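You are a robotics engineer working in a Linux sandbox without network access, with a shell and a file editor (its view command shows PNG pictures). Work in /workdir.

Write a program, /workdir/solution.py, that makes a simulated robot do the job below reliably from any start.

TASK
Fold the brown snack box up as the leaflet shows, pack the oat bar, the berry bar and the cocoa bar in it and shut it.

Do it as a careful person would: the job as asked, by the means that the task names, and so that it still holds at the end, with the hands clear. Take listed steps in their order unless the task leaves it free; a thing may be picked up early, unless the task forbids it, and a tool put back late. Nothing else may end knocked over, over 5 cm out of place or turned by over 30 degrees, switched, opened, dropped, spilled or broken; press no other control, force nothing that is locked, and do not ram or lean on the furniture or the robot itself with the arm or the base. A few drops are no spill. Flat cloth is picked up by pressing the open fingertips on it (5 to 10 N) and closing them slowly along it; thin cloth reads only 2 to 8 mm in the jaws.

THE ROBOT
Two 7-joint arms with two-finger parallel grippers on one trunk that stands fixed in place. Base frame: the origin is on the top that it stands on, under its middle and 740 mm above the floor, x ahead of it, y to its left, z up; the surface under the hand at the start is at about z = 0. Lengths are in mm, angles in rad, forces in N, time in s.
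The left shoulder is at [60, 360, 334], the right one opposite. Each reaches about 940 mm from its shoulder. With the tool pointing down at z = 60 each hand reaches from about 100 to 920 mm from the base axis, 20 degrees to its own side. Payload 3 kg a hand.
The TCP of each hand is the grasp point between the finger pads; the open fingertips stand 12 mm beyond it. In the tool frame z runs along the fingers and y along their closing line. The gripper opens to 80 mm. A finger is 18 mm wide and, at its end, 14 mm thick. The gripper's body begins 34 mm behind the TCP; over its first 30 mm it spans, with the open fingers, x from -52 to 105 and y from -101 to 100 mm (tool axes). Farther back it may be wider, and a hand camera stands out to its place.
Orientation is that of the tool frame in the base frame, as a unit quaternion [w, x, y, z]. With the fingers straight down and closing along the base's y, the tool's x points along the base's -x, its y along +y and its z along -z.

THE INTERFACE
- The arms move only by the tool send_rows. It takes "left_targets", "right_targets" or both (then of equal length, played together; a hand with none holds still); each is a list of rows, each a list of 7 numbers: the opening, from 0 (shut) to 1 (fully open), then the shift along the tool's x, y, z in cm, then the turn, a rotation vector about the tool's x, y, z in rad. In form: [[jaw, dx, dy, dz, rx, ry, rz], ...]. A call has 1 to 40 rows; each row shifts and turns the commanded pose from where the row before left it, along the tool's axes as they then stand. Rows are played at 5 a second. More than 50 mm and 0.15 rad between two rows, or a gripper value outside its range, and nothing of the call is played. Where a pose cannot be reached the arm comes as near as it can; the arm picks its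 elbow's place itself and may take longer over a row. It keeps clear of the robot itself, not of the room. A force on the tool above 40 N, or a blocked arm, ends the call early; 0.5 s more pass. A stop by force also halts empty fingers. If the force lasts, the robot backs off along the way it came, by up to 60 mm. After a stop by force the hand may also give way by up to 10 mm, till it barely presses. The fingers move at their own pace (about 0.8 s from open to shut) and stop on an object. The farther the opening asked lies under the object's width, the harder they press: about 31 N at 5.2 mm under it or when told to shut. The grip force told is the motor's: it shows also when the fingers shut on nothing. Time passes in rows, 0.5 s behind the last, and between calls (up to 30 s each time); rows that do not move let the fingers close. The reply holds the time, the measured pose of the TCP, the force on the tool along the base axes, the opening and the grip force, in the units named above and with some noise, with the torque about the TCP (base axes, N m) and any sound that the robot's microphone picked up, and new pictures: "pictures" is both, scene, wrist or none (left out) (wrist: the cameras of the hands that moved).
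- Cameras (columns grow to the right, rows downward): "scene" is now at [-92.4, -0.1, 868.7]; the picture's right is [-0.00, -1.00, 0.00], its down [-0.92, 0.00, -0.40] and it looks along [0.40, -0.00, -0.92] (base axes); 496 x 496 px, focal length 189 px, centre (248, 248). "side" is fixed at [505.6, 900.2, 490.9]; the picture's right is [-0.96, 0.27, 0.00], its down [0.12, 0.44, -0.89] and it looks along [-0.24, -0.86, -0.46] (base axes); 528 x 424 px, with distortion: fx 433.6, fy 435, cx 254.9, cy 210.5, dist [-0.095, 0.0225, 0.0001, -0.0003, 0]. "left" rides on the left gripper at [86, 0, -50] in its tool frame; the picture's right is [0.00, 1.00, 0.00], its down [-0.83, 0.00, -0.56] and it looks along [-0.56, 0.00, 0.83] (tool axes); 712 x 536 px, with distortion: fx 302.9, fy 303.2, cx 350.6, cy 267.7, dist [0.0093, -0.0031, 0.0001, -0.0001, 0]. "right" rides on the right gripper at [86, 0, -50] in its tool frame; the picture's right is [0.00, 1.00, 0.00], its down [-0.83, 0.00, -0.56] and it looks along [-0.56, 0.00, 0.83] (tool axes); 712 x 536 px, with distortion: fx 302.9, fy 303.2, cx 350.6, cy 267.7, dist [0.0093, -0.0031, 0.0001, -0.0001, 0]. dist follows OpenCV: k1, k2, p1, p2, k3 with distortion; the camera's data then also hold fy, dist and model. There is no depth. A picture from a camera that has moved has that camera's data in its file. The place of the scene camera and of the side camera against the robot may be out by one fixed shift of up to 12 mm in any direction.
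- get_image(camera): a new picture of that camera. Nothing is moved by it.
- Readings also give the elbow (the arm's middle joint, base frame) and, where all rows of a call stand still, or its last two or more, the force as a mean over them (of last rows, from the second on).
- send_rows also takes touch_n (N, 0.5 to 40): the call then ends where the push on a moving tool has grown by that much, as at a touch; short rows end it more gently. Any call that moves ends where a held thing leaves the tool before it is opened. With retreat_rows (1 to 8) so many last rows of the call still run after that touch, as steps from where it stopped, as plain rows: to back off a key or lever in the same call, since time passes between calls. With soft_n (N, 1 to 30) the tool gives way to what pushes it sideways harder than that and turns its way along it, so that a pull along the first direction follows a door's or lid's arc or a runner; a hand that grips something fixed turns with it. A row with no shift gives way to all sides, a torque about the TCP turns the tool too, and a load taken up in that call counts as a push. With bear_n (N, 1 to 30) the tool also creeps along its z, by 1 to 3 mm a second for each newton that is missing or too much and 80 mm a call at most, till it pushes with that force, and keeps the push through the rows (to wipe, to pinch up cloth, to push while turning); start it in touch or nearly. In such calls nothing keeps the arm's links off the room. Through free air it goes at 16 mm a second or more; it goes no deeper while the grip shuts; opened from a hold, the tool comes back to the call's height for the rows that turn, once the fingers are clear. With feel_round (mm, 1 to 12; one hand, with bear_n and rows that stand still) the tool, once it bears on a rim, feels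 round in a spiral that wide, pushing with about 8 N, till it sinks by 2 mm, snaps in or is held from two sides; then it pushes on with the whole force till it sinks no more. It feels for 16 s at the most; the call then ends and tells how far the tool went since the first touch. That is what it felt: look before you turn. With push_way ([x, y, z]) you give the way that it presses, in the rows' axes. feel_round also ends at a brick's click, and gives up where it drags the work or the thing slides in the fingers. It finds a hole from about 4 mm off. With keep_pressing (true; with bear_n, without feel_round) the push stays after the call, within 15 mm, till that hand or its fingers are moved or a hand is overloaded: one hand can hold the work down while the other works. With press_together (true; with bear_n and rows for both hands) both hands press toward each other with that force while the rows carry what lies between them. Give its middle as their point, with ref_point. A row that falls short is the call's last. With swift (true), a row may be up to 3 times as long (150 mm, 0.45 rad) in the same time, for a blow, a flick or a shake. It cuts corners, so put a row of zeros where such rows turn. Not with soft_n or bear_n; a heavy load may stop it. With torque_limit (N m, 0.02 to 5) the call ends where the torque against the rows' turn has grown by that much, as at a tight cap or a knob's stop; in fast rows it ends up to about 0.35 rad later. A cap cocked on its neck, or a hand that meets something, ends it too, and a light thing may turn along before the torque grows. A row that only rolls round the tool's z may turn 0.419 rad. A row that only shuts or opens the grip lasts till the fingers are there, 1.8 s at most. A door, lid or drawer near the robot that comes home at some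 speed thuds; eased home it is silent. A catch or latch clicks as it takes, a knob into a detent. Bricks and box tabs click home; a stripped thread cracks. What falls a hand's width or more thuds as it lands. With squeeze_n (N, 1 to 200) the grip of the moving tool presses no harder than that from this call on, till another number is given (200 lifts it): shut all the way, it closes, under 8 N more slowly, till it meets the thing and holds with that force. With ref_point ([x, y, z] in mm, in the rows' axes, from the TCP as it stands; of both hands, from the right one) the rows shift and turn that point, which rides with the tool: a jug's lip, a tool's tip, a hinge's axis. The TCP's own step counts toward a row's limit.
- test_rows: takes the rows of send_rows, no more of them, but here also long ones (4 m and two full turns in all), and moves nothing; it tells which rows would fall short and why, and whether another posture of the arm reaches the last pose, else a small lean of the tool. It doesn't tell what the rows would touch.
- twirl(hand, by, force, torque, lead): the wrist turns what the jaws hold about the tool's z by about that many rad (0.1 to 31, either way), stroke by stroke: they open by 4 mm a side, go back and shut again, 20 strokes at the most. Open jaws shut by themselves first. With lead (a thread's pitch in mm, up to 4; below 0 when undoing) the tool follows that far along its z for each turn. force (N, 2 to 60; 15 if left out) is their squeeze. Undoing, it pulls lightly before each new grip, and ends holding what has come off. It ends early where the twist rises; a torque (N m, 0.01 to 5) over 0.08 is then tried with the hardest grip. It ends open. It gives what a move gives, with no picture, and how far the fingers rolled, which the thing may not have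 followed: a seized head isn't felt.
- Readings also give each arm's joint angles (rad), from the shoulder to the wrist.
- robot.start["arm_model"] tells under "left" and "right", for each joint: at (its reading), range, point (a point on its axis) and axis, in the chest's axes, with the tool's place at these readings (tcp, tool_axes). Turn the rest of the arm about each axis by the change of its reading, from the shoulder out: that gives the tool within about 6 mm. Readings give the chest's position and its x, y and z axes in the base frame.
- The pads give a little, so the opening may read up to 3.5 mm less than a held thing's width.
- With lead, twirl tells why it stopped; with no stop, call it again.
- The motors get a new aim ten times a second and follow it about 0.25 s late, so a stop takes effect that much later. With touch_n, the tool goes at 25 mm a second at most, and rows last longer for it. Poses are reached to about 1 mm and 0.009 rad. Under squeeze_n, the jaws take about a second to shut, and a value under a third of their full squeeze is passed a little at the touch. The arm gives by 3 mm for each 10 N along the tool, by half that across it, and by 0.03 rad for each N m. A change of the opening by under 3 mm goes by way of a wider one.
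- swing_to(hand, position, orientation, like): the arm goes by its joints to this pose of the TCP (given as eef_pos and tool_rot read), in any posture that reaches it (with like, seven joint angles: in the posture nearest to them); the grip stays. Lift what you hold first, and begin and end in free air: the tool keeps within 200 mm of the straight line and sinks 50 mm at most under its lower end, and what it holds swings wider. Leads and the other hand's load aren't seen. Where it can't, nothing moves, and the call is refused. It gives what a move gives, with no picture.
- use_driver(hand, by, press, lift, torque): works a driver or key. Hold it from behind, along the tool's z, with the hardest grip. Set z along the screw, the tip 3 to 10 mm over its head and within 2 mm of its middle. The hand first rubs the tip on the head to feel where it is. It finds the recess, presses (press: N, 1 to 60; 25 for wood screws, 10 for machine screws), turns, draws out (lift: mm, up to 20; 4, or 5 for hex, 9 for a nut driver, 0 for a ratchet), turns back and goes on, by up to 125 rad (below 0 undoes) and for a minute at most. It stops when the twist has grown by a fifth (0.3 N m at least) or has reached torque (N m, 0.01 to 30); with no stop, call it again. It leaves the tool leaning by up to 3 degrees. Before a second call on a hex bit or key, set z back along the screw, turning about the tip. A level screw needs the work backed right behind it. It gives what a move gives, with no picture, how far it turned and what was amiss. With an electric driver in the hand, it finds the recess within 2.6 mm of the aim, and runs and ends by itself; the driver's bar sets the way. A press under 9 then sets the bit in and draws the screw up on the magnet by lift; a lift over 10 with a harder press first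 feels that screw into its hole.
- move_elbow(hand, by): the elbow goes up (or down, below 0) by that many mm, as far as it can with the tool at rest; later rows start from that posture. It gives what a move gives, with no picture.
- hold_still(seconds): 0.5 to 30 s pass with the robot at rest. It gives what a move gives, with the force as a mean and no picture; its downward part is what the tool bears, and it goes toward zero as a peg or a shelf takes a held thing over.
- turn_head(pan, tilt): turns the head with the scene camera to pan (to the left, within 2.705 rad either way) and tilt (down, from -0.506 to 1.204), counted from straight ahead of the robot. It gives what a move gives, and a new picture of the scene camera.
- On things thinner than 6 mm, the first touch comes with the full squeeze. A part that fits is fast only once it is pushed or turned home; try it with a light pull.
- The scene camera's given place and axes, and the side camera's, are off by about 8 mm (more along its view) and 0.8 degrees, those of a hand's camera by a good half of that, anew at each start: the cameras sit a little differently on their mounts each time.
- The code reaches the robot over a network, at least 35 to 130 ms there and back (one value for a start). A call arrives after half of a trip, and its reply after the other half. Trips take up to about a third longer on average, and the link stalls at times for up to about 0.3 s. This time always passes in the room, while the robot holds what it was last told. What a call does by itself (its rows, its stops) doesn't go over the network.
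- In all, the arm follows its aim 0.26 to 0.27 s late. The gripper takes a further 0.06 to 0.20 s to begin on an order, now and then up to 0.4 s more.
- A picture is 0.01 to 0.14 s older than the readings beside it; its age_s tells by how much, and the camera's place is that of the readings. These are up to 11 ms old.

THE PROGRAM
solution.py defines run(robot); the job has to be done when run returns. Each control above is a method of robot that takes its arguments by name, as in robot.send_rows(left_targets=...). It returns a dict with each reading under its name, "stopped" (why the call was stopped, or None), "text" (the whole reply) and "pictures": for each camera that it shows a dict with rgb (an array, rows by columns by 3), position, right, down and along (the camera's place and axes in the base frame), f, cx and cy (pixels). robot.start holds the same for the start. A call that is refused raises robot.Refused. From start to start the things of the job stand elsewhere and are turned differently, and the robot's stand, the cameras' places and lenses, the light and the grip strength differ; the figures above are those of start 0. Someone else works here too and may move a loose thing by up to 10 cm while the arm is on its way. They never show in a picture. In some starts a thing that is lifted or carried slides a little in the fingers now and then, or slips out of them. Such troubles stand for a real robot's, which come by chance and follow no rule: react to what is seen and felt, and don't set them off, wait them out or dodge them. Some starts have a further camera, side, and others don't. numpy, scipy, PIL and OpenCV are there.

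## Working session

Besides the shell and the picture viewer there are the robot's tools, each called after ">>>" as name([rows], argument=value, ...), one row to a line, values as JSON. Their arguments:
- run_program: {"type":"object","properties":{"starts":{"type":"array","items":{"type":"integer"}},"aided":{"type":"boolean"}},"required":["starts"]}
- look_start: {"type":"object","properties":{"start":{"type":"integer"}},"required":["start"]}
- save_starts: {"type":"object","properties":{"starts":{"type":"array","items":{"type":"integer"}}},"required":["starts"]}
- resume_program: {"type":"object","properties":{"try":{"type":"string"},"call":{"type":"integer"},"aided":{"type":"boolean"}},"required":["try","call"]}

Start 0 reads:
clock: 0.0
left_eef_pos: [626.2, 125.2, 236.8]
left_tool_rot: [0.0, 0.0, 1.0, 0.0]
left_contact_force: [-0.7, 0.1, -0.9]
left_wrist_torque: [-0.01, -0.01, 0.0]
left_width: 80.0
left_finger_force: 0.1
left_joint angles: [0.304, 0.295, 0.094, 1.934, -0.035, 0.915, 0.417]
left_elbow: [221.8, 303.7, 611.4]
right_eef_pos: [563.9, -343.1, 303.2]
right_tool_rot: [0.0, 0.0, 1.0, 0.0]
right_contact_force: [0.4, 0.5, -0.4]
right_wrist_torque: [0.03, 0.03, 0.01]
right_width: 80.0
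right_finger_force: 0.0
right_joint angles: [0.03, -0.096, 0.003, 2.26, 0.0, 0.977, 0.033]
right_elbow: [112.1, -358.8, 656.6]
chest position: [0.1, -0.0, 333.9]
chest axes: [[1.0, 0.0, 0.0], [0.0, 1.0, 0.0], [0.0, 0.0, 1.0]]
head pan, tilt: [0.0, 1.162]
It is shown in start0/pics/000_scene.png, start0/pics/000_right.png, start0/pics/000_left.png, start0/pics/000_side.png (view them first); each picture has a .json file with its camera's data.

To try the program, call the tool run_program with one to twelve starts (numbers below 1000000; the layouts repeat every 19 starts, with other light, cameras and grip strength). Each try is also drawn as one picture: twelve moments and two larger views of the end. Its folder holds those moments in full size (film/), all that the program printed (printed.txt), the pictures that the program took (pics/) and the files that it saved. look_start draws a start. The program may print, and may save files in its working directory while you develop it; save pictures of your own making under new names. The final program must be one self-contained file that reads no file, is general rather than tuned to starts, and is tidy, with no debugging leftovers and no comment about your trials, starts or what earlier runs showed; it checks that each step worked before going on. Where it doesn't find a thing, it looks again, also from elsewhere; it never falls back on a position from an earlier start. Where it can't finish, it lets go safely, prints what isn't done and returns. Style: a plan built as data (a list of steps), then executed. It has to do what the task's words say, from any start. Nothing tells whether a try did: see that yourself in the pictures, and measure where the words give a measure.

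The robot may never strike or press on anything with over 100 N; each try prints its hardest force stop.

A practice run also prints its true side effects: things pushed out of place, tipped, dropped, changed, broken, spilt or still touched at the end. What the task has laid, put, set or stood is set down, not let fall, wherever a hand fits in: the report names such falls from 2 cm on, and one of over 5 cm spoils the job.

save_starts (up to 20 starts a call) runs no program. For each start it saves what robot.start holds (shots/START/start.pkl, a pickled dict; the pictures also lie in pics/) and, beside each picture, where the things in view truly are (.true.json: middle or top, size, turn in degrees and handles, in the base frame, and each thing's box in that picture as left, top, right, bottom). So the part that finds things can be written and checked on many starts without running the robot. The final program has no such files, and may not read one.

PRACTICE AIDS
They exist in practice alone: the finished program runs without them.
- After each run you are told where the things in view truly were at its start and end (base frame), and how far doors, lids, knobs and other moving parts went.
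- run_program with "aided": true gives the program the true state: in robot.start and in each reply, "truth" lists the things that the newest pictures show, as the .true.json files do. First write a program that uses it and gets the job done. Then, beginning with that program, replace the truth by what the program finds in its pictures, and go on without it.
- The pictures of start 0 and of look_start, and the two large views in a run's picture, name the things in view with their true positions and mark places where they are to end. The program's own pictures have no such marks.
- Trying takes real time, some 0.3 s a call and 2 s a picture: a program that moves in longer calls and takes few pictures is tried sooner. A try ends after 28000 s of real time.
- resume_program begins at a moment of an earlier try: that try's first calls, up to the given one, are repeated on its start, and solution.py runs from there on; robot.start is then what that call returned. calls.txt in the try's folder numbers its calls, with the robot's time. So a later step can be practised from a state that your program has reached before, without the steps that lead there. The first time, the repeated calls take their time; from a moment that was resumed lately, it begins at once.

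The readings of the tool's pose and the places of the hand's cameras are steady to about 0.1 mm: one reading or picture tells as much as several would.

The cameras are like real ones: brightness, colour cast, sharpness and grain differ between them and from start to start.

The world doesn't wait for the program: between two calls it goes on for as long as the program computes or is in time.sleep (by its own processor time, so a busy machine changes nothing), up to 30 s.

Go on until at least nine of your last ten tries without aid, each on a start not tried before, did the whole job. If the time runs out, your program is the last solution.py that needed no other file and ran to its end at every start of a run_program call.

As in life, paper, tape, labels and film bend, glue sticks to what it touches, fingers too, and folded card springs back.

```bash
cd /workdir; ls -laR . | head -50; cat start0/pics/*.json; nproc; free -g; python3 -V
```

```text
.:
total 16
drwxr-xr-x  4 agent agent 4096 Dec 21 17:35 .
drwxr-xr-x 22 root  root  4096 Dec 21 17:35 ..
drwxr-xr-x  2 agent agent 4096 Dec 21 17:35 pics
drwxr-xr-x  3 agent agent 4096 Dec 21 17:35 start0

./pics:
total 8
drwxr-xr-x 2 agent agent 4096 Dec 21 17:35 .
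drwxr-xr-x 4 agent agent 4096 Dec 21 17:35 ..

./start0:
total 12
drwxr-xr-x 3 agent agent 4096 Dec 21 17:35 .
drwxr-xr-x 4 agent agent 4096 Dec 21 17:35 ..
drwxr-xr-x 2 agent agent 4096 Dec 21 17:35 pics

./start0/pics:
total 1476
drwxr-xr-x 2 agent agent   4096 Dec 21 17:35 .
drwxr-xr-x 3 agent agent   4096 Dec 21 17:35 ..
-rw-r--r-- 1 agent agent    270 Jan  1  1970 000_left.json
-rw-r--r-- 1 agent agent 401628 Jan  1  1970 000_left.png
-rw-r--r-- 1 agent agent    274 Jan  1  1970 000_right.json
-rw-r--r-- 1 agent agent 434567 Jan  1  1970 000_right.png
-rw-r--r-- 1 agent agent    192 Jan  1  1970 000_scene.json
-rw-r--r-- 1 agent agent 345030 Jan  1  1970 000_scene.png
-rw-r--r-- 1 agent agent    272 Jan  1  1970 000_side.json
-rw-r--r-- 1 agent agent 293968 Jan  1  1970 000_side.png
{"position": [539.9, 124.8, 288.3], "right": [0.0005, 1.0, -0.001], "down": [0.8267, 0.0002, 0.5628], "along": [0.5628, -0.001, -0.8267], "f": 302.9, "cx": 350.6, "cy": 267.7, "fy": 303.2, "dist": [0.0093, -0.0031, 0.0001, -0.0001, 0], "model": "radial", "age_s": 0.089}{"position": [476.8, -344.1, 353.6], "right": [0.0005, 1.0, -0.0006], "down": [0.8266, -0.0001, 0.5628], "along": [0.5628, -0.0008, -0.8266], "f": 302.9, "cx": 350.6, "cy": 267.7, "fy": 303.2, "dist": [0.0093, -0.0031, 0.0001, -0.0001, 0], "model": "radial", "age_s": 0.089}{"position": [-92.4, -0.1, 868.7], "right": [-0.0006, -1.0, 0.0], "down": [-0.9176, 0.0006, -0.3976], "along": [0.3976, -0.0003, -0.9176], "f": 188.6, "cx": 248.0, "cy": 248.0, "age_s": 0.091}{"position": [505.6, 900.2, 490.9], "right": [-0.964, 0.2658, 0.0], "down": [0.1221, 0.4429, -0.8882], "along": [-0.2361, -0.8563, -0.4594], "f": 433.6, "cx": 254.9, "cy": 210.5, "fy": 435.0, "dist": [-0.095, 0.0225, 0.0001, -0.0003, 0], "model": "radial", "age_s":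 0.095}2
               total        used        free      shared  buff/cache   available
Mem:               3           0           3           0           0           3
Swap:              0           0           0
Python 3.13.15
```

View /workdir/start0/pics/000_scene.png

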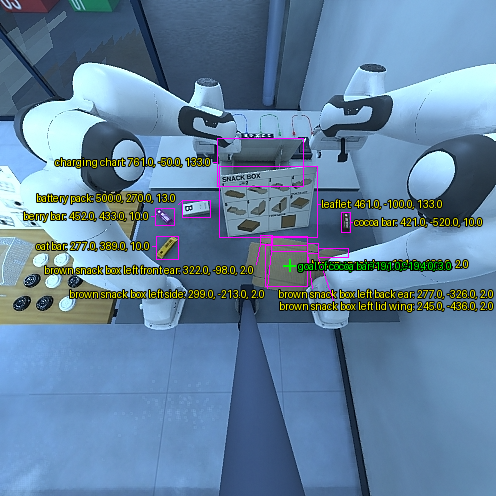

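View /workdir/start0/pics/000_right.png

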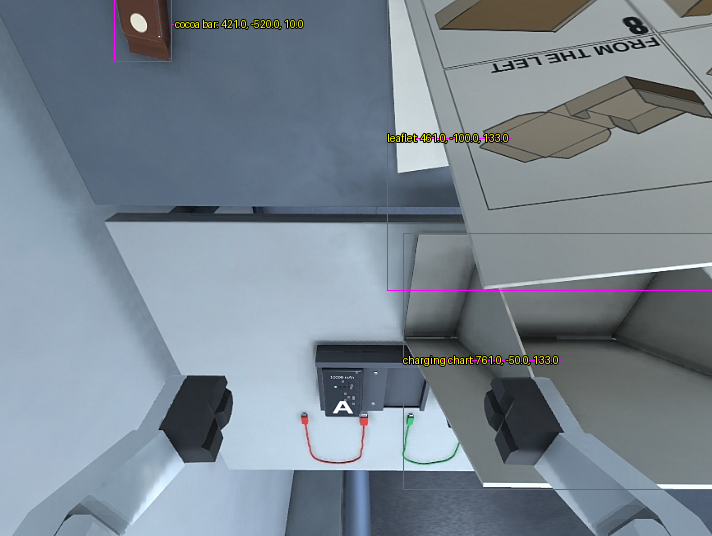

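View /workdir/start0/pics/000_left.png

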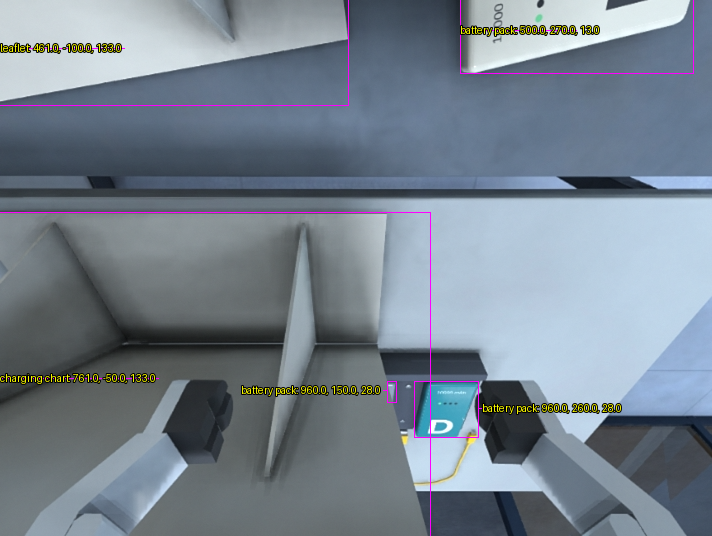

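View /workdir/start0/pics/000_side.png

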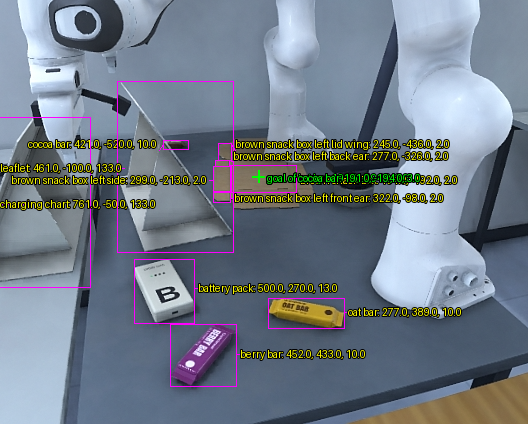

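>>> save_starts(starts=[0,1,2,3,4,5,6,7,8,9,10,11,12,13,14,15,16,17,18])

```text
shots/0: start.pkl, pics/000_scene.true.json, pics/000_right.true.json, pics/000_left.true.json, pics/000_side.true.json
shots/1: start.pkl, pics/000_scene.true.json, pics/000_right.true.json, pics/000_left.true.json, pics/000_side.true.json
shots/2: start.pkl, pics/000_scene.true.json, pics/000_right.true.json, pics/000_left.true.json, pics/000_side.true.json
shots/3: start.pkl, pics/000_scene.true.json, pics/000_right.true.json, pics/000_left.true.json, pics/000_side.true.json
shots/4: start.pkl, pics/000_scene.true.json, pics/000_right.true.json, pics/000_left.true.json, pics/000_side.true.json
shots/5: start.pkl, pics/000_scene.true.json, pics/000_right.true.json, pics/000_left.true.json, pics/000_side.true.json
shots/6: start.pkl, pics/000_scene.true.json, pics/000_right.true.json, pics/000_left.true.json, pics/000_side.true.json
shots/7: start.pkl, pics/000_scene.true.json, pics/000_right.true.json, pics/000_left.true.json, pics/000_side.true.json
shots/8: start.pkl, pics/000_scene.true.json, pics/000_right.true.json, pics/000_left.true.json, pics/000_side.true.json
shots/9: start.pkl, pics/000_scene.true.json, pics/000_right.true.json, pics/000_left.true.json, pics/000_side.true.json
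shots/10: start.pkl, pics/000_scene.true.json, pics/000_right.true.json, pics/000_left.true.json, pics/000_side.true.json
shots/11: start.pkl, pics/000_scene.true.json, pics/000_right.true.json, pics/000_left.true.json, pics/000_side.true.json
shots/12: start.pkl, pics/000_scene.true.json, pics/000_right.true.json, pics/000_left.true.json, pics/000_side.true.json
shots/13: start.pkl, pics/000_scene.true.json, pics/000_right.true.json, pics/000_left.true.json, pics/000_side.true.json
shots/14: start.pkl, pics/000_scene.true.json, pics/000_right.true.json, pics/000_left.true.json, pics/000_side.true.json
shots/15: start.pkl, pics/000_scene.true.json, pics/000_right.true.json, pics/000_left.true.json, pics/000_side.true.json
shots/16: start.pkl, pics/000_scene.true.json, pics/000_right.true.json, pics/000_left.true.json, pics/000_side.true.json
shots/17: start.pkl, pics/000_scene.true.json, pics/000_right.true.json, pics/000_left.true.json, pics/000_side.true.json
shots/18: start.pkl, pics/000_scene.true.json, pics/000_right.true.json, pics/000_left.true.json, pics/000_side.true.json
```

```bash
cd /workdir; ls -R shots/0; cat shots/0/pics/000_scene.true.json; python3 -c "
import pickle
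d=pickle.load(open('shots/0/start.pkl','rb'))
for k,v in d.items():
    if k=='pictures':
        for c,p in v.items(): print(c,{a:(b if a!='rgb' else b.shape) for a,b in p.items()})
    else: print(k,v)
"
```

```text
shots/0:
pics
start.pkl

shots/0/pics:
000_left.json
000_left.png
000_left.true.json
000_right.json
000_right.png
000_right.true.json
000_scene.json
000_scene.png
000_scene.true.json
000_side.json
000_side.png
000_side.true.json
{"time_s": 0.0, "things": [{"name": "brown snack box", "centre": [191.0, -192.0, 2.0], "size": [173.0, 183.0, 3.0], "yaw": 169.0, "tilt": 0, "foot_top_z": [0.0, 3.0], "box": [265, 245, 307, 286]}, {"name": "oat bar", "centre": [277.0, 389.0, 10.0], "size": [120.0, 36.0, 19.0], "yaw": 148.0, "tilt": 0, "foot_top_z": [0.0, 19.0], "box": [156, 236, 178, 259]}, {"name": "brown snack box inside", "top": [191.0, -194.0, 3.0], "size": [146.0, 146.0], "yaw": 169.0}, {"name": "berry bar", "centre": [452.0, 433.0, 10.0], "size": [120.0, 36.0, 19.0], "yaw": 47.0, "tilt": 0, "foot_top_z": [0.0, 19.0], "box": [155, 208, 174, 225]}, {"name": "cocoa bar", "centre": [421.0, -520.0, 10.0], "size": [120.0, 36.0, 19.0], "yaw": -11.0, "tilt": 0, "foot_top_z": [0.0, 19.0], "box": [341, 212, 350, 232]}, {"name": "charging chart", "centre": [761.0, -50.0, 133.0], "size": [420.0, 193.0, 265.0], "yaw": 90.0, "tilt": 0, "foot_top_z": [0.0, 265.0], "box": [217, 138, 303, 186]}, {"name": "battery pack", "centre": [500.0, 270.0, 13.0], "size": [68.0, 140.0, 26.0], "yaw": -168.0, "tilt": 0, "foot_top_z": [0.0, 26.0], "box": [182, 200, 210, 217]}, {"name": "leaflet", "centre": [461.0, -100.0, 133.0], "size": [420.0, 193.0, 265.0], "yaw": -82.0, "tilt": 0, "foot_top_z": [0.0, 265.0], "box": [219, 166, 317, 237]}, {"name": "battery pack", "centre": [960.0, 150.0,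 28.0], "size": [68.0, 140.0, 26.0], "yaw": 90.0, "tilt": 0, "foot_top_z": [15.0, 41.0]}, {"name": "battery pack", "centre": [960.0, 260.0, 28.0], "size": [68.0, 140.0, 26.0], "yaw": 90.0, "tilt": 0, "foot_top_z": [15.0, 41.0]}, {"name": "brown snack box left back ear", "centre": [277.0, -326.0, 2.0], "handles": [[263.0, -344.0, 2.0]], "moves": "turns", "axis": [-0.98, 0.2, 0.0], "pivot": [283.0, -300.0, 2.0], "now": 0.0, "shut_open": [90.0, 0.0], "box": [307, 243, 318, 253]}, {"name": "brown snack box left side", "centre": [299.0, -213.0, 2.0], "moves": "turns", "axis": [-0.2, -0.98, 0.0], "pivot": [276.0, -209.0, 2.0], "now": 0.0, "shut_open": [90.0, 0.0], "box": [271, 236, 307, 251]}, {"name": "brown snack box left front ear", "centre": [322.0, -98.0, 2.0], "handles": [[317.0, -74.0, 2.0]], "moves": "turns", "axis": [0.98, -0.2, 0.0], "pivot": [317.0, -127.0, 2.0], "now": -0.0, "shut_open": [90.0, 0.0], "box": [260, 235, 272, 244]}, {"name": "brown snack box left lid wing", "centre": [245.0, -436.0, 2.0], "handles": [[255.0, -448.0, 2.0]], "moves": "turns", "axis": [-0.2, -0.98, 0.0], "pivot": [228.0, -429.0, 2.0], "now": 0.0, "shut_open": [90.0, 0.0], "box": [318, 248, 348, 257]}]}stopped None
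text clock: 0.0
left_eef_pos: [626.2, 125.2, 236.8]
left_tool_rot: [0.0, 0.0, 1.0, 0.0]
left_contact_force: [-0.7, 0.1, -0.9]
left_wrist_torque: [-0.01, -0.01, 0.0]
left_width: 80.0
left_finger_force: 0.1
left_joint angles: [0.304, 0.295, 0.094, 1.934, -0.035, 0.915, 0.417]
left_elbow: [221.8, 303.7, 611.4]
right_eef_pos: [563.9, -343.1, 303.2]
right_tool_rot: [0.0, 0.0, 1.0, 0.0]
right_contact_force: [0.4, 0.5, -0.4]
right_wrist_torque: [0.03, 0.03, 0.01]
right_width: 80.0
right_finger_force: 0.0
right_joint angles: [0.03, -0.096, 0.003, 2.26, 0.0, 0.977, 0.033]
right_elbow: [112.1, -358.8, 656.6]
chest position: [0.1, -0.0, 333.9]
chest axes: [[1.0, 0.0, 0.0], [0.0, 1.0, 0.0], [0.0, 0.0, 1.0]]
head pan, tilt: [0.0, 1.162]
clock 0.0
left_eef_pos [626.2, 125.2, 236.8]
left_tool_rot [0.0, 0.0, 1.0, 0.0]
left_contact_force [-0.7, 0.1, -0.9]
left_wrist_torque [-0.01, -0.01, 0.0]
left_width 80.0
left_finger_force 0.1
left_joint angles [0.304, 0.295, 0.094, 1.934, -0.035, 0.915, 0.417]
left_elbow [221.8, 303.7, 611.4]
right_eef_pos [563.9, -343.1, 303.2]
right_tool_rot [0.0, 0.0, 1.0, 0.0]
right_contact_force [0.4, 0.5, -0.4]
right_wrist_torque [0.03, 0.03, 0.01]
right_width 80.0
right_finger_force 0.0
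right_joint angles [0.03, -0.096, 0.003, 2.26, 0.0, 0.977, 0.033]
right_elbow [112.1, -358.8, 656.6]
chest position [0.1, -0.0, 333.9]
chest axes [[1.0, 0.0, 0.0], [0.0, 1.0, 0.0], [0.0, 0.0, 1.0]]
head pan, tilt [0.0, 1.162]
scene {'position': array([-9.240e+01, -1.000e-01,  8.687e+02]), 'right': array([-6.e-04, -1.e+00,  0.e+00]), 'down': array([-9.176e-01,  6.000e-04, -3.976e-01]), 'along': array([ 3.976e-01, -3.000e-04, -9.176e-01]), 'f': 188.6, 'cx': 248.0, 'cy': 248.0, 'age_s': 0.091, 'rgb': (496, 496, 3)}
right {'position': array([ 476.8, -344.1,  353.6]), 'right': array([ 5.e-04,  1.e+00, -6.e-04]), 'down': array([ 8.266e-01, -1.000e-04,  5.628e-01]), 'along': array([ 5.628e-01, -8.000e-04, -8.266e-01]), 'f': 302.9, 'cx': 350.6, 'cy': 267.7, 'fy': 303.2, 'dist': array([ 0.0093, -0.0031,  0.0001, -0.0001,  0.    ]), 'model': 'radial', 'age_s': 0.089, 'rgb': (536, 712, 3)}
left {'position': array([539.9, 124.8, 288.3]), 'right': array([ 5.e-04,  1.e+00, -1.e-03]), 'down': array([8.267e-01, 2.000e-04, 5.628e-01]), 'along': array([ 0.5628, -0.001 , -0.8267]), 'f': 302.9, 'cx': 350.6, 'cy': 267.7, 'fy': 303.2, 'dist': array([ 0.0093, -0.0031,  0.0001, -0.0001,  0.    ]), 'model': 'radial', 'age_s': 0.089, 'rgb': (536, 712, 3)}
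side {'position': array([505.6, 900.2, 490.9]), 'right': array([-0.964 ,  0.2658,  0.    ]), 'down': array([ 0.1221,  0.4429, -0.8882]), 'along': array([-0.2361, -0.8563, -0.4594]), 'f': 433.6, 'cx': 254.9, 'cy': 210.5, 'fy': 435.0, 'dist': array([-0.095 ,  0.0225,  0.0001, -0.0003,  0.    ]), 'model': 'radial', 'age_s': 0.095, 'rgb': (424, 528, 3)}
arm_model {'left': {'at': [0.30404, 0.29409, 0.09512, 1.93365, -0.03473, 0.91508, 0.41626], 'range': [[-2.86234, 2.86234], [-1.72788, 1.72788], [-2.86234, 2.86234], [0.10472, 3.03687], [-2.86234, 2.86234], [-0.57596, 3.12414], [-3.64774, 2.07694]], 'point': [[60.0, 360.0, 0.0], [60.0, 360.0, 0.0], [147.4, 332.6, 302.5], [220.1, 301.6, 278.7], [545.6, 160.8, 110.0], [545.6, 160.8, 110.0], [626.1, 125.2, 3.0]], 'axis': [[0.0, 0.0, -1.0], [0.2994, 0.9541, 0.0], [-0.2766, 0.0868, -0.9571], [0.3848, 0.9226, -0.0275], [-0.725, 0.3206, 0.6096], [0.4043, 0.9146, 0.0], [-0.0001, 0.0001, 1.0]], 'slides': [False, False, False, False, False, False, False], 'tcp': [626.1, 125.2, -97.0], 'tool_axes': [[-1.0, 0.0, -0.0001], [0.0, 1.0, -0.0001], [0.0001, -0.0001, -1.0]]}, 'right': {'at': [0.02985, -0.09669, 0.00349, 2.2602, 0.00035, 0.97808, 0.03299], 'range': [[-2.86234, 2.86234], [-1.72788, 1.72788], [-2.86234, 2.86234], [0.10472, 3.03687], [-2.86234, 2.86234], [-0.57596, 3.12414], [-3.64774, 2.07694]], 'point': [[60.0, -360.0, 0.0], [60.0, -360.0, 0.0], [29.5, -360.9, 314.6], [111.6, -358.2, 322.5], [475.9, -346.1, 176.5], [475.9, -346.1, 176.5], [563.9, -343.2, 69.5]], 'axis': [[0.0, 0.0, 1.0], [-0.0298, 0.9996, 0.0], [-0.0966, -0.0029, 0.9953], [-0.0333, 0.9994, -0.0003], [0.829, 0.0274, -0.5586], [-0.0331, 0.9995, 0.0], [0.0, 0.0, -1.0]], 'slides': [False, False, False, False, False, False, False], 'tcp': [563.9, -343.2, -30.5], 'tool_axes':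 [[-1.0, 0.0, 0.0], [0.0, 1.0, 0.0], [0.0, 0.0, -1.0]]}}
```

```bash
cd /workdir; python3 -c "
import json,glob,pickle
for s in range(19):
    th={}
    for f in glob.glob(f'shots/{s}/pics/*.true.json'):
        for t in json.load(open(f))['things']:
            th[(t['name'],tuple(t.get('centre',t.get('top'))))]=t
    d=pickle.load(open(f'shots/{s}/start.pkl','rb'))
    print('==',s,d['left_eef_pos'],d['right_eef_pos'],d['chest position'],d['head pan, tilt'],list(d['pictures']), d['arm_model']['left']['point'][0],d['pictures']['scene']['position'],d['pictures']['scene']['f'],d['pictures']['left']['f'])
    for (n,c),t in sorted(th.items()):
        print('   ',n,c,t.get('size'),t.get('yaw'),t.get('pivot',''),t.get('axis',''),t.get('handles',''))
"
```

```text
== 0 [626.2, 125.2, 236.8] [563.9, -343.1, 303.2] [0.1, -0.0, 333.9] [0.0, 1.162] ['scene', 'right', 'left', 'side'] [60.0, 360.0, 0.0] [-9.240e+01 -1.000e-01  8.687e+02] 188.6 302.9
    battery pack (500.0, 270.0, 13.0) [68.0, 140.0, 26.0] -168.0   
    battery pack (960.0, 150.0, 28.0) [68.0, 140.0, 26.0] 90.0   
    battery pack (960.0, 260.0, 28.0) [68.0, 140.0, 26.0] 90.0   
    berry bar (452.0, 433.0, 10.0) [120.0, 36.0, 19.0] 47.0   
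    brown snack box (191.0, -192.0, 2.0) [173.0, 183.0, 3.0] 169.0   
    brown snack box inside (191.0, -194.0, 3.0) [146.0, 146.0] 169.0   
    brown snack box left back ear (277.0, -326.0, 2.0) None None [283.0, -300.0, 2.0] [-0.98, 0.2, 0.0] [[263.0, -344.0, 2.0]]
    brown snack box left front ear (322.0, -98.0, 2.0) None None [317.0, -127.0, 2.0] [0.98, -0.2, 0.0] [[317.0, -74.0, 2.0]]
    brown snack box left lid wing (245.0, -436.0, 2.0) None None [228.0, -429.0, 2.0] [-0.2, -0.98, 0.0] [[255.0, -448.0, 2.0]]
    brown snack box left side (299.0, -213.0, 2.0) None None [276.0, -209.0, 2.0] [-0.2, -0.98, 0.0] 
    charging chart (761.0, -50.0, 133.0) [420.0, 193.0, 265.0] 90.0   
    cocoa bar (421.0, -520.0, 10.0) [120.0, 36.0, 19.0] -11.0   
    leaflet (461.0, -100.0, 133.0) [420.0, 193.0, 265.0] -82.0   
    oat bar (277.0, 389.0, 10.0) [120.0, 36.0, 19.0] 148.0   
== 1 [438.3, 469.1, 236.2] [556.0, 64.2, 313.1] [-0.1, 0.0, 334.2] [0.264, 1.218] ['scene', 'right', 'left', 'side'] [60.0, 360.0, 0.0] [-99.8  16.3 865.1] 185.2 302.9
    battery pack (450.0, 420.0, 13.0) [68.0, 140.0, 26.0] -168.0   
    berry bar (388.0, 611.0, 10.0) [120.0, 36.0, 19.0] 80.0   
    brown snack box (40.0, 192.0, 2.0) [173.0, 183.0, 3.0] -179.0   
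    brown snack box inside (40.0, 191.0, 3.0) [146.0, 146.0] -179.0   
    brown snack box left front ear (148.0, 312.0, 2.0) None None [149.0, 283.0, 2.0] [1.0, 0.02, 0.0] [[138.0, 335.0, 2.0]]
    charging chart (711.0, 100.0, 133.0) [420.0, 193.0, 265.0] 90.0   
    cocoa bar (271.0, -205.0, 10.0) [120.0, 36.0, 19.0] 15.0   
    leaflet (402.0, 109.0, 133.0) [420.0, 193.0, 265.0] -86.0   
    oat bar (264.0, 520.0, 10.0) [120.0, 36.0, 19.0] 140.0   
== 2 [656.3, 230.9, 312.5] [518.6, -233.7, 340.5] [0.0, -0.0, 334.0] [-0.023, 1.152] ['scene', 'right', 'left', 'side'] [60.0, 360.0, 0.0] [-91.5  -1.5 869.4] 240.7 302.9
    battery pack (500.0, 170.0, 13.0) [68.0, 140.0, 26.0] -168.0   
    battery pack (960.0, 160.0, 28.0) [68.0, 140.0, 26.0] 90.0   
    berry bar (497.0, 340.0, 10.0) [120.0, 36.0, 19.0] 172.0   
    brown snack box (191.0, -168.0, 2.0) [173.0, 183.0, 3.0] 161.0   
    brown snack box inside (190.0, -169.0, 3.0) [146.0, 146.0] 161.0   
    brown snack box left back ear (258.0, -312.0, 2.0) None None [267.0, -287.0, 2.0] [-0.95, 0.32, 0.0] [[243.0, -327.0, 2.0]]
    brown snack box left front ear (333.0, -92.0, 2.0) None None [324.0, -120.0, 2.0] [0.95, -0.32, 0.0] [[331.0, -67.0, 2.0]]
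    brown snack box left side (295.0, -203.0, 2.0) None None [273.0, -195.0, 2.0] [-0.32, -0.95, 0.0] 
    charging chart (761.0, -150.0, 133.0) [420.0, 193.0, 265.0] 90.0   
    cocoa bar (483.0, -441.0, 10.0) [120.0, 36.0, 19.0] -13.0   
    leaflet (477.0, -139.0, 133.0) [420.0, 193.0, 265.0] -93.0   
    oat bar (339.0, 349.0, 10.0) [120.0, 36.0, 19.0] -95.0   
== 3 [427.7, 435.0, 244.2] [633.3, 18.7, 339.6] [-0.1, -0.1, 334.1] [0.11, 1.189] ['scene', 'right', 'left', 'side'] [60.0, 360.0, 0.0] [-95.3   7.2 866.9] 245.9 302.9
    battery pack (500.0, 370.0, 13.0) [68.0, 140.0, 26.0] -168.0   
    berry bar (277.0, 475.0, 10.0) [120.0, 36.0, 19.0] -148.0   
    brown snack box (163.0, 128.0, 2.0) [173.0, 183.0, 3.0] 167.0   
    brown snack box front wall (189.0, 240.0, 2.0) None None [183.0, 217.0, 2.0] [0.97, -0.22, 0.0] 
    brown snack box inner wall (200.0, 292.0, 2.0) None None [195.0, 270.0, 2.0] [0.97, -0.22, 0.0] [[204.0, 307.0, 2.0]]
    brown snack box inside (163.0, 126.0, 3.0) [146.0, 146.0] 167.0   
    brown snack box left front ear (296.0, 218.0, 2.0) None None [290.0, 189.0, 2.0] [0.97, -0.22, 0.0] [[292.0, 242.0, 2.0]]
    brown snack box left side (270.0, 103.0, 2.0) None None [247.0, 109.0, 2.0] [-0.22, -0.97, 0.0] 
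    brown snack box wall top (195.0, 267.0, 2.0) None None [194.0, 263.0, 2.0] [0.97, -0.22, 0.0] 
    charging chart (761.0, 50.0, 133.0) [420.0, 193.0, 265.0] 90.0   
    cocoa bar (487.0, -386.0, 10.0) [120.0, 36.0, 19.0] -80.0   
    leaflet (473.0, -60.0, 133.0) [420.0, 193.0, 265.0] -96.0   
    oat bar (401.0, 259.0, 10.0) [120.0, 36.0, 19.0] -98.0   
== 4 [636.1, 188.4, 298.1] [548.6, -266.7, 337.6] [0.0, 0.1, 334.1] [0.0, 1.101] ['scene', 'right', 'left', 'side'] [60.0, 360.0, 0.0] [-86.7   0.  873.1] 200.5 302.9
    battery pack (500.0, 270.0, 13.0) [68.0, 140.0, 26.0] -168.0   
    battery pack (960.0, 150.0, 28.0) [68.0, 140.0, 26.0] 90.0   
    battery pack (960.0, 260.0, 28.0) [68.0, 140.0, 26.0] 90.0   
    berry bar (327.0, 366.0, 10.0) [120.0, 36.0, 19.0] -175.0   
    brown snack box (196.0, -119.0, 2.0) [173.0, 183.0, 3.0] 143.0   
    brown snack box inside (195.0, -120.0, 3.0) [146.0, 146.0] 143.0   
    brown snack box left front ear (355.0, -91.0, 2.0) None None [338.0, -115.0, 2.0] [0.8, -0.6, 0.0] [[361.0, -68.0, 2.0]]
    brown snack box left side (284.0, -185.0, 2.0) None None [265.0, -171.0, 2.0] [-0.6, -0.8, 0.0] 
    charging chart (761.0, -50.0, 133.0) [420.0, 193.0, 265.0] 90.0   
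    cocoa bar (438.0, -478.0, 10.0) [120.0, 36.0, 19.0] 58.0   
    leaflet (500.0, -63.0, 133.0) [420.0, 193.0, 265.0] -91.0   
    oat bar (551.0, 444.0, 10.0) [120.0, 36.0, 19.0] 60.0   
== 5 [671.9, -11.1, 248.2] [465.0, -494.7, 341.5] [-0.0, -0.0, 334.0] [-0.223, 1.136] ['scene', 'right', 'left', 'side'] [60.0, 360.0, 0.0] [-91.7 -15.5 870.6] 242.7 302.9
    battery pack (500.0, 170.0, 13.0) [68.0, 140.0, 26.0] -168.0   
    battery pack (960.0, 160.0, 28.0) [68.0, 140.0, 26.0] 90.0   
    berry bar (266.0, 200.0, 10.0) [120.0, 36.0, 19.0] -150.0   
    brown snack box (106.0, -195.0, 2.0) [173.0, 183.0, 3.0] -174.0   
    brown snack box inside (106.0, -197.0, 3.0) [146.0, 146.0] -174.0   
    brown snack box left lid wing (228.0, -413.0, 2.0) None None [210.0, -412.0, 2.0] [0.1, -1.0, 0.0] [[242.0, -422.0, 2.0]]
    charging chart (761.0, -150.0, 133.0) [420.0, 193.0, 265.0] 90.0   
    cocoa bar (534.0, -467.0, 10.0) [120.0, 36.0, 19.0] 150.0   
    leaflet (484.0, -136.0, 133.0) [420.0, 193.0, 265.0] -88.0   
    oat bar (311.0, -134.0, 10.0) [120.0, 36.0, 19.0] -123.0   
== 6 [598.6, -1.2, 295.4] [388.4, -563.9, 298.4] [-0.0, 0.2, 334.0] [-0.332, 1.152] ['scene', 'right', 'left', 'side'] [60.0, 360.0, 0.0] [-95.2 -22.4 869.4] 189.5 302.9
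    battery pack (450.0, 120.0, 13.0) [68.0, 140.0, 26.0] -168.0   
    battery pack (910.0, 0.0, 28.0) [68.0, 140.0, 26.0] 90.0   
    battery pack (910.0, 110.0, 28.0) [68.0, 140.0, 26.0] 90.0   
    berry bar (320.0, 275.0, 10.0) [120.0, 36.0, 19.0] -8.0   
    brown snack box (120.0, -201.0, 2.0) [173.0, 183.0, 3.0] -176.0   
    brown snack box inside (120.0, -203.0, 3.0) [146.0, 146.0] -176.0   
    brown snack box left back ear (238.0, -307.0, 2.0) None None [237.0, -281.0, 2.0] [-1.0, -0.07, 0.0] [[230.0, -328.0, 2.0]]
    brown snack box left lid wing (237.0, -421.0, 2.0) None None [218.0, -420.0, 2.0] [0.07, -1.0, 0.0] [[250.0, -431.0, 2.0]]
    brown snack box lid (137.0, -426.0, 2.0) None None [130.0, -339.0, 2.0] [-1.0, -0.07, 0.0] 
    brown snack box lid flap (144.0, -531.0, 2.0) None None [143.0, -512.0, 2.0] [-1.0, -0.07, 0.0] [[145.0, -543.0, 2.0]]
    charging chart (711.0, -200.0, 133.0) [420.0, 193.0, 265.0] 90.0   
    cocoa bar (426.0, -661.0, 10.0) [120.0, 36.0, 19.0] -60.0   
    leaflet (388.0, -236.0, 133.0) [420.0, 193.0, 265.0] -83.0   
    oat bar (157.0, 238.0, 10.0) [120.0, 36.0, 19.0] -24.0   
== 7 [590.7, -40.7, 327.3] [451.6, -406.2, 318.4] [-0.0, 0.1, 334.0] [-0.202, 1.131] ['scene', 'right', 'left', 'side'] [60.0, 360.0, 0.0] [-90.9 -14.2 870.9] 241.1 302.9
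    battery pack (500.0, 170.0, 13.0) [68.0, 140.0, 26.0] -168.0   
    berry bar (334.0, 353.0, 10.0) [120.0, 36.0, 19.0] 170.0   
    brown snack box (89.0, -167.0, 2.0) [173.0, 183.0, 3.0] 177.0   
    brown snack box inside (89.0, -169.0, 3.0) [146.0, 146.0] 177.0   
    brown snack box left back ear (193.0, -287.0, 2.0) None None [195.0, -261.0, 2.0] [-1.0, 0.05, 0.0] [[182.0, -307.0, 2.0]]
    brown snack box left lid wing (177.0, -400.0, 2.0) None None [159.0, -396.0, 2.0] [-0.05, -1.0, 0.0] [[189.0, -412.0, 2.0]]
    charging chart (761.0, -150.0, 133.0) [420.0, 193.0, 265.0] 90.0   
    cocoa bar (393.0, -564.0, 10.0) [120.0, 36.0, 19.0] -126.0   
    leaflet (405.0, -145.0, 133.0) [420.0, 193.0, 265.0] -94.0   
    oat bar (234.0, 219.0, 10.0) [120.0, 36.0, 19.0] -88.0   
== 8 [556.2, 294.6, 287.3] [526.7, -146.6, 329.8] [0.1, -0.1, 334.1] [-0.065, 1.152] ['scene', 'right', 'left', 'side'] [60.0, 360.0, 0.0] [-91.5  -4.4 869.5] 241.2 302.9
    battery pack (500.0, 270.0, 13.0) [68.0, 140.0, 26.0] -168.0   
    berry bar (302.0, 453.0, 10.0) [120.0, 36.0, 19.0] 119.0   
    brown snack box (180.0, -29.0, 2.0) [173.0, 183.0, 3.0] -177.0   
    brown snack box inside (180.0, -30.0, 3.0) [146.0, 146.0] -177.0   
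    brown snack box left back ear (297.0, -137.0, 2.0) None None [296.0, -110.0, 2.0] [-1.0, -0.06, 0.0] [[288.0, -157.0, 2.0]]
    brown snack box left front ear (283.0, 95.0, 2.0) None None [286.0, 66.0, 2.0] [1.0, 0.06, 0.0] [[272.0, 117.0, 2.0]]
    brown snack box left lid wing (294.0, -251.0, 2.0) None None [275.0, -249.0, 2.0] [0.06, -1.0, 0.0] [[307.0, -260.0, 2.0]]
    brown snack box left side (290.0, -22.0, 2.0) None None [267.0, -23.0, 2.0] [0.06, -1.0, 0.0] 
    charging chart (761.0, -50.0, 133.0) [420.0, 193.0, 265.0] 90.0   
    cocoa bar (376.0, -563.0, 10.0) [120.0, 36.0, 19.0] -75.0   
    leaflet (415.0, -79.0, 133.0) [420.0, 193.0, 265.0] -89.0   
    oat bar (523.0, 417.0, 10.0) [120.0, 36.0, 19.0] -24.0   
== 9 [637.8, 210.9, 247.3] [498.5, -242.6, 301.5] [-0.1, -0.1, 333.9] [-0.148, 1.082] ['scene', 'right', 'left', 'side'] [60.0, 360.0, 0.0] [-86.  -11.1 874.4] 213.9 302.9
    battery pack (500.0, 170.0, 13.0) [68.0, 140.0, 26.0] -168.0   
    battery pack (960.0, 50.0, 28.0) [68.0, 140.0, 26.0] 90.0   
    battery pack (960.0, 160.0, 28.0) [68.0, 140.0, 26.0] 90.0   
    berry bar (221.0, 282.0, 10.0) [120.0, 36.0, 19.0] 43.0   
    brown snack box (210.0, -82.0, 2.0) [173.0, 183.0, 3.0] -180.0   
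    brown snack box back wall (210.0, -197.0, 2.0) None None [210.0, -174.0, 2.0] [-1.0, 0.0, 0.0] 
    brown snack box inside (210.0, -84.0, 3.0) [146.0, 146.0] -180.0   
    brown snack box left back ear (320.0, -196.0, 2.0) None None [321.0, -170.0, 2.0] [-1.0, 0.0, 0.0] [[310.0, -216.0, 2.0]]
    brown snack box left front ear (319.0, 36.0, 2.0) None None [320.0, 6.0, 2.0] [1.0, 0.0, 0.0] [[310.0, 58.0, 2.0]]
    brown snack box left lid wing (311.0, -310.0, 2.0) None None [292.0, -307.0, 2.0] [0.0, -1.0, 0.0] [[323.0, -321.0, 2.0]]
    brown snack box left side (320.0, -82.0, 2.0) None None [296.0, -82.0, 2.0] [0.0, -1.0, 0.0] 
    brown snack box lid (210.0, -307.0, 2.0) None None [210.0, -221.0, 2.0] [-1.0, 0.0, 0.0] 
    charging chart (761.0, -150.0, 133.0) [420.0, 193.0, 265.0] 90.0   
    cocoa bar (351.0, -557.0, 10.0) [120.0, 36.0, 19.0] -51.0   
    leaflet (450.0, -187.0, 133.0) [420.0, 193.0, 265.0] -89.0   
    oat bar (459.0, 350.0, 10.0) [120.0, 36.0, 19.0] -89.0   
== 10 [427.1, 464.9, 341.4] [485.1, -2.1, 310.3] [-0.2, 0.0, 334.0] [0.25, 1.082] ['scene', 'right', 'left', 'side'] [60.0, 360.0, 0.0] [-87.4  18.6 874.5] 210.7 302.9
    battery pack (500.0, 370.0, 13.0) [68.0, 140.0, 26.0] -168.0   
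    berry bar (217.0, 560.0, 10.0) [120.0, 36.0, 19.0] 34.0   
    brown snack box (217.0, 30.0, 2.0) [173.0, 183.0, 3.0] -166.0   
    brown snack box back wall (245.0, -82.0, 2.0) None None [239.0, -59.0, 2.0] [-0.97, -0.24, 0.0] 
    brown snack box inside (218.0, 28.0, 3.0) [146.0, 146.0] -166.0   
    brown snack box left back ear (351.0, -55.0, 2.0) None None [346.0, -29.0, 2.0] [-0.97, -0.24, 0.0] [[347.0, -77.0, 2.0]]
    brown snack box left front ear (296.0, 170.0, 2.0) None None [304.0, 142.0, 2.0] [0.97, 0.24, 0.0] [[281.0, 190.0, 2.0]]
    brown snack box left lid wing (369.0, -168.0, 2.0) None None [351.0, -169.0, 2.0] [0.24, -0.97, 0.0] [[384.0, -175.0, 2.0]]
    brown snack box left side (324.0, 56.0, 2.0) None None [301.0, 50.0, 2.0] [0.24, -0.97, 0.0] 
    brown snack box lid (271.0, -189.0, 2.0) None None [250.0, -105.0, 2.0] [-0.97, -0.24, 0.0] 
    charging chart (761.0, 50.0, 133.0) [420.0, 193.0, 265.0] 90.0   
    cocoa bar (477.0, -320.0, 10.0) [120.0, 36.0, 19.0] -60.0   
    leaflet (462.0, 45.0, 133.0) [420.0, 193.0, 265.0] -83.0   
    oat bar (255.0, 363.0, 10.0) [120.0, 36.0, 19.0] 72.0   
== 11 [440.7, 506.9, 263.8] [652.6, 1.7, 337.5] [0.1, 0.0, 334.0] [0.176, 1.143] ['scene', 'right', 'left', 'side'] [60.0, 360.0, 0.0] [-91.6  12.2 870. ] 249.6 302.9
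    battery pack (500.0, 370.0, 13.0) [68.0, 140.0, 26.0] -168.0   
    berry bar (324.0, 508.0, 10.0) [120.0, 36.0, 19.0] -12.0   
    brown snack box (141.0, 140.0, 2.0) [173.0, 183.0, 3.0] 174.0   
    brown snack box inner wall (159.0, 308.0, 2.0) None None [157.0, 285.0, 2.0] [0.99, -0.11, 0.0] [[161.0, 323.0, 2.0]]
    brown snack box inside (141.0, 139.0, 3.0) [146.0, 146.0] 174.0   
    brown snack box left front ear (263.0, 245.0, 2.0) None None [261.0, 216.0, 2.0] [0.99, -0.11, 0.0] [[256.0, 269.0, 2.0]]
    brown snack box wall top (157.0, 282.0, 2.0) None None [156.0, 278.0, 2.0] [0.99, -0.11, 0.0] 
    charging chart (761.0, 50.0, 133.0) [420.0, 193.0, 265.0] 90.0   
    cocoa bar (488.0, -316.0, 10.0) [120.0, 36.0, 19.0] -10.0   
    leaflet (478.0, 29.0, 133.0) [420.0, 193.0, 265.0] -81.0   
    oat bar (505.0, 546.0, 10.0) [120.0, 36.0, 19.0] 57.0   
== 12 [627.4, 182.8, 316.8] [482.8, -244.4, 294.3] [-0.1, -0.0, 333.9] [-0.059, 1.127] ['scene', 'right', 'left', 'side'] [60.0, 360.0, 0.0] [-89.3  -4.2 871.1] 199.7 302.9
    battery pack (500.0, 220.0, 13.0) [68.0, 140.0, 26.0] -168.0   
    battery pack (960.0, 100.0, 28.0) [68.0, 140.0, 26.0] 90.0   
    battery pack (960.0, 210.0, 28.0) [68.0, 140.0, 26.0] 90.0   
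    berry bar (489.0, 379.0, 10.0) [120.0, 36.0, 19.0] 145.0   
    brown snack box (181.0, -109.0, 2.0) [173.0, 183.0, 3.0] 155.0   
    brown snack box inside (181.0, -110.0, 3.0) [146.0, 146.0] 155.0   
    brown snack box left back ear (234.0, -259.0, 2.0) None None [246.0, -235.0, 2.0] [-0.91, 0.41, 0.0] [[217.0, -273.0, 2.0]]
    brown snack box left front ear (330.0, -48.0, 2.0) None None [319.0, -74.0, 2.0] [0.91, -0.41, 0.0] [[331.0, -23.0, 2.0]]
    brown snack box left lid wing (178.0, -358.0, 2.0) None None [163.0, -348.0, 2.0] [-0.41, -0.91, 0.0] [[185.0, -373.0, 2.0]]
    brown snack box left side (282.0, -154.0, 2.0) None None [260.0, -145.0, 2.0] [-0.41, -0.91, 0.0] 
    charging chart (761.0, -100.0, 133.0) [420.0, 193.0, 265.0] 90.0   
    cocoa bar (535.0, -484.0, 10.0) [120.0, 36.0, 19.0] 95.0   
    leaflet (493.0, -141.0, 133.0) [420.0, 193.0, 265.0] -95.0   
    oat bar (337.0, 218.0, 10.0) [120.0, 36.0, 19.0] -174.0   
== 13 [639.0, 104.2, 330.7] [451.2, -353.0, 262.1] [-0.0, -0.0, 334.0] [-0.04, 1.239] ['scene', 'right', 'left', 'side'] [60.0, 360.0, 0.0] [-99.8  -2.3 863.8] 198.4 302.9
    battery pack (450.0, 220.0, 13.0) [68.0, 140.0, 26.0] -168.0   
    battery pack (910.0, 100.0, 28.0) [68.0, 140.0, 26.0] 90.0   
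    battery pack (910.0, 210.0, 28.0) [68.0, 140.0, 26.0] 90.0   
    berry bar (344.0, 257.0, 10.0) [120.0, 36.0, 19.0] 106.0   
    brown snack box (48.0, -175.0, 2.0) [173.0, 183.0, 3.0] 160.0   
    brown snack box inside (47.0, -176.0, 3.0) [146.0, 146.0] 160.0   
    brown snack box left back ear (111.0, -321.0, 2.0) None None [121.0, -296.0, 2.0] [-0.94, 0.35, 0.0] [[95.0, -336.0, 2.0]]
    brown snack box left front ear (192.0, -103.0, 2.0) None None [183.0, -131.0, 2.0] [0.94, -0.35, 0.0] [[191.0, -78.0, 2.0]]
    brown snack box left side (151.0, -213.0, 2.0) None None [129.0, -205.0, 2.0] [-0.35, -0.94, 0.0] 
    charging chart (711.0, -100.0, 133.0) [420.0, 193.0, 265.0] 90.0   
    cocoa bar (467.0, -472.0, 10.0) [120.0, 36.0, 19.0] -109.0   
    leaflet (383.0, -141.0, 133.0) [420.0, 193.0, 265.0] -97.0   
    oat bar (361.0, 394.0, 10.0) [120.0, 36.0, 19.0] 178.0   
== 14 [431.6, 514.6, 339.2] [604.6, 62.5, 332.8] [-0.1, 0.2, 334.0] [0.215, 1.098] ['scene', 'right', 'left', 'side'] [60.0, 360.0, 0.0] [-88.1  15.7 873.3] 223.3 302.9
    battery pack (450.0, 420.0, 13.0) [68.0, 140.0, 26.0] -168.0   
    berry bar (380.0, 563.0, 10.0) [120.0, 36.0, 19.0] -178.0   
    brown snack box (56.0, 173.0, 2.0) [173.0, 183.0, 3.0] 179.0   
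    brown snack box inside (56.0, 171.0, 3.0) [146.0, 146.0] 179.0   
    charging chart (711.0, 100.0, 133.0) [420.0, 193.0, 265.0] 90.0   
    cocoa bar (337.0, -258.0, 10.0) [120.0, 36.0, 19.0] -166.0   
    leaflet (434.0, 100.0, 133.0) [420.0, 193.0, 265.0] -92.0   
    oat bar (236.0, 418.0, 10.0) [120.0, 36.0, 19.0] 35.0   
== 15 [436.8, 543.5, 341.5] [409.1, 34.4, 242.0] [-0.1, -0.1, 334.0] [0.236, 1.124] ['scene', 'right', 'left', 'side'] [60.0, 360.0, 0.0] [-90.7  16.7 871.4] 189.5 302.9
    battery pack (450.0, 420.0, 13.0) [68.0, 140.0, 26.0] -168.0   
    berry bar (458.0, 561.0, 10.0) [120.0, 36.0, 19.0] 162.0   
    brown snack box (100.0, 163.0, 2.0) [173.0, 183.0, 3.0] -172.0   
    brown snack box back wall (116.0, 49.0, 2.0) None None [113.0, 72.0, 2.0] [-0.99, -0.14, 0.0] 
    brown snack box inside (100.0, 161.0, 3.0) [146.0, 146.0] -172.0   
    brown snack box left back ear (225.0, 65.0, 2.0) None None [222.0, 91.0, 2.0] [-0.99, -0.14, 0.0] [[218.0, 43.0, 2.0]]
    brown snack box left front ear (192.0, 294.0, 2.0) None None [197.0, 266.0, 2.0] [0.99, 0.14, 0.0] [[180.0, 316.0, 2.0]]
    brown snack box left lid wing (231.0, -49.0, 2.0) None None [213.0, -49.0, 2.0] [0.14, -0.99, 0.0] [[245.0, -58.0, 2.0]]
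    brown snack box left side (209.0, 178.0, 2.0) None None [186.0, 175.0, 2.0] [0.14, -0.99, 0.0] 
    brown snack box lid (132.0, -60.0, 2.0) None None [119.0, 26.0, 2.0] [-0.99, -0.14, 0.0] 
    brown snack box lid flap (146.0, -165.0, 2.0) None None [144.0, -146.0, 2.0] [-0.99, -0.14, 0.0] [[148.0, -176.0, 2.0]]
    charging chart (711.0, 100.0, 133.0) [420.0, 193.0, 265.0] 90.0   
    cocoa bar (313.0, -249.0, 10.0) [120.0, 36.0, 19.0] 32.0   
    leaflet (430.0, 77.0, 133.0) [420.0, 193.0, 265.0] -93.0   
    oat bar (273.0, 382.0, 10.0) [120.0, 36.0, 19.0] 169.0   
== 16 [421.0, 508.7, 341.6] [484.7, 21.2, 246.2] [0.1, -0.1, 334.1] [0.272, 1.223] ['scene', 'right', 'left', 'side'] [60.0, 360.0, 0.0] [-100.5   16.6  864.7] 243.6 302.9
    battery pack (450.0, 420.0, 13.0) [68.0, 140.0, 26.0] -168.0   
    berry bar (332.0, 580.0, 10.0) [120.0, 36.0, 19.0] -128.0   
    brown snack box (43.0, 179.0, 2.0) [173.0, 183.0, 3.0] 160.0   
    brown snack box inside (43.0, 178.0, 3.0) [146.0, 146.0] 160.0   
    brown snack box left front ear (187.0, 251.0, 2.0) None None [178.0, 223.0, 2.0] [0.94, -0.35, 0.0] [[186.0, 276.0, 2.0]]
    brown snack box left side (146.0, 141.0, 2.0) None None [124.0, 149.0, 2.0] [-0.35, -0.94, 0.0] 
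    charging chart (711.0, 100.0, 133.0) [420.0, 193.0, 265.0] 90.0   
    cocoa bar (455.0, -291.0, 10.0) [120.0, 36.0, 19.0] -162.0   
    leaflet (366.0, 21.0, 133.0) [420.0, 193.0, 265.0] -87.0   
    oat bar (280.0, 367.0, 10.0) [120.0, 36.0, 19.0] 89.0   
== 17 [672.4, 114.2, 290.4] [511.7, -359.2, 335.6] [-0.2, 0.1, 333.9] [-0.129, 1.194] ['scene', 'right', 'left', 'side'] [60.0, 360.0, 0.0] [-95.9  -8.3 866.6] 187.7 302.9
    battery pack (500.0, 170.0, 13.0) [68.0, 140.0, 26.0] -168.0   
    battery pack (960.0, 50.0, 28.0) [68.0, 140.0, 26.0] 90.0   
    battery pack (960.0, 160.0, 28.0) [68.0, 140.0, 26.0] 90.0   
    berry bar (510.0, 294.0, 10.0) [120.0, 36.0, 19.0] 3.0   
    brown snack box (126.0, -176.0, 2.0) [173.0, 183.0, 3.0] -156.0   
    brown snack box inside (126.0, -178.0, 3.0) [146.0, 146.0] -156.0   
    brown snack box left back ear (273.0, -236.0, 2.0) None None [263.0, -212.0, 2.0] [-0.91, -0.41, 0.0] [[272.0, -258.0, 2.0]]
    brown snack box left lid wing (311.0, -344.0, 2.0) None None [293.0, -349.0, 2.0] [0.41, -0.91, 0.0] [[327.0, -348.0, 2.0]]
    brown snack box lid (218.0, -382.0, 2.0) None None [182.0, -303.0, 2.0] [-0.91, -0.41, 0.0] 
    brown snack box lid flap (261.0, -478.0, 2.0) None None [253.0, -461.0, 2.0] [-0.91, -0.41, 0.0] [[266.0, -489.0, 2.0]]
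    charging chart (761.0, -150.0, 133.0) [420.0, 193.0, 265.0] 90.0   
    cocoa bar (325.0, -330.0, 13.0) [120.0, 36.0, 19.0] 108.0   
    leaflet (503.0, -212.0, 133.0) [420.0, 193.0, 265.0] -86.0   
    oat bar (363.0, 330.0, 10.0) [120.0, 36.0, 19.0] -176.0   
== 18 [555.2, 73.5, 283.7] [497.3, -365.9, 242.2] [0.1, 0.2, 334.1] [-0.161, 1.1] ['scene', 'right', 'left', 'side'] [60.0, 360.0, 0.0] [-87.6 -11.7 873.1] 228.3 302.9
    battery pack (500.0, 170.0, 13.0) [68.0, 140.0, 26.0] -168.0   
    berry bar (162.0, 143.0, 10.0) [120.0, 36.0, 19.0] -146.0   
    brown snack box (229.0, -226.0, 2.0) [173.0, 183.0, 3.0] -170.0   
    brown snack box back wall (249.0, -339.0, 2.0) None None [245.0, -316.0, 2.0] [-0.98, -0.17, 0.0] 
    brown snack box inside (230.0, -227.0, 3.0) [146.0, 146.0] -170.0   
    brown snack box left back ear (358.0, -320.0, 2.0) None None [354.0, -293.0, 2.0] [-0.98, -0.17, 0.0] [[352.0, -341.0, 2.0]]
    brown snack box left front ear (317.0, -91.0, 2.0) None None [323.0, -120.0, 2.0] [0.98, 0.17, 0.0] [[304.0, -70.0, 2.0]]
    brown snack box left lid wing (368.0, -433.0, 2.0) None None [349.0, -433.0, 2.0] [0.17, -0.98, 0.0] [[382.0, -441.0, 2.0]]
    brown snack box left side (338.0, -207.0, 2.0) None None [315.0, -211.0, 2.0] [0.17, -0.98, 0.0] 
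    brown snack box lid (268.0, -448.0, 2.0) None None [253.0, -362.0, 2.0] [-0.98, -0.17, 0.0] 
    brown snack box lid flap (287.0, -551.0, 2.0) None None [283.0, -533.0, 2.0] [-0.98, -0.17, 0.0] [[289.0, -563.0, 2.0]]
    brown snack box right lid wing (170.0, -468.0, 2.0) None None [188.0, -462.0, 2.0] [-0.17, 0.98, 0.0] [[160.0, -481.0, 2.0]]
    charging chart (761.0, -150.0, 133.0) [420.0, 193.0, 265.0] 90.0   
    cocoa bar (504.0, -467.0, 10.0) [120.0, 36.0, 19.0] -179.0   
    leaflet (514.0, -160.0, 133.0) [420.0, 193.0, 265.0] -90.0   
    oat bar (322.0, 287.0, 10.0) [120.0, 36.0, 19.0] -15.0   
```

```bash
cd /workdir; python3 -c "
from PIL import Image
ims=[Image.open(f'shots/{s}/pics/000_scene.png').crop((100,110,400,340)).resize((450,345),Image.LANCZOS) for s in range(19)]
W=Image.new('RGB',(450*4,345*5))
for i,m in enumerate(ims): W.paste(m,((i%4)*450,(i//4)*345))
W.save('pics/m.png')
"
```

```text
(no output)
```

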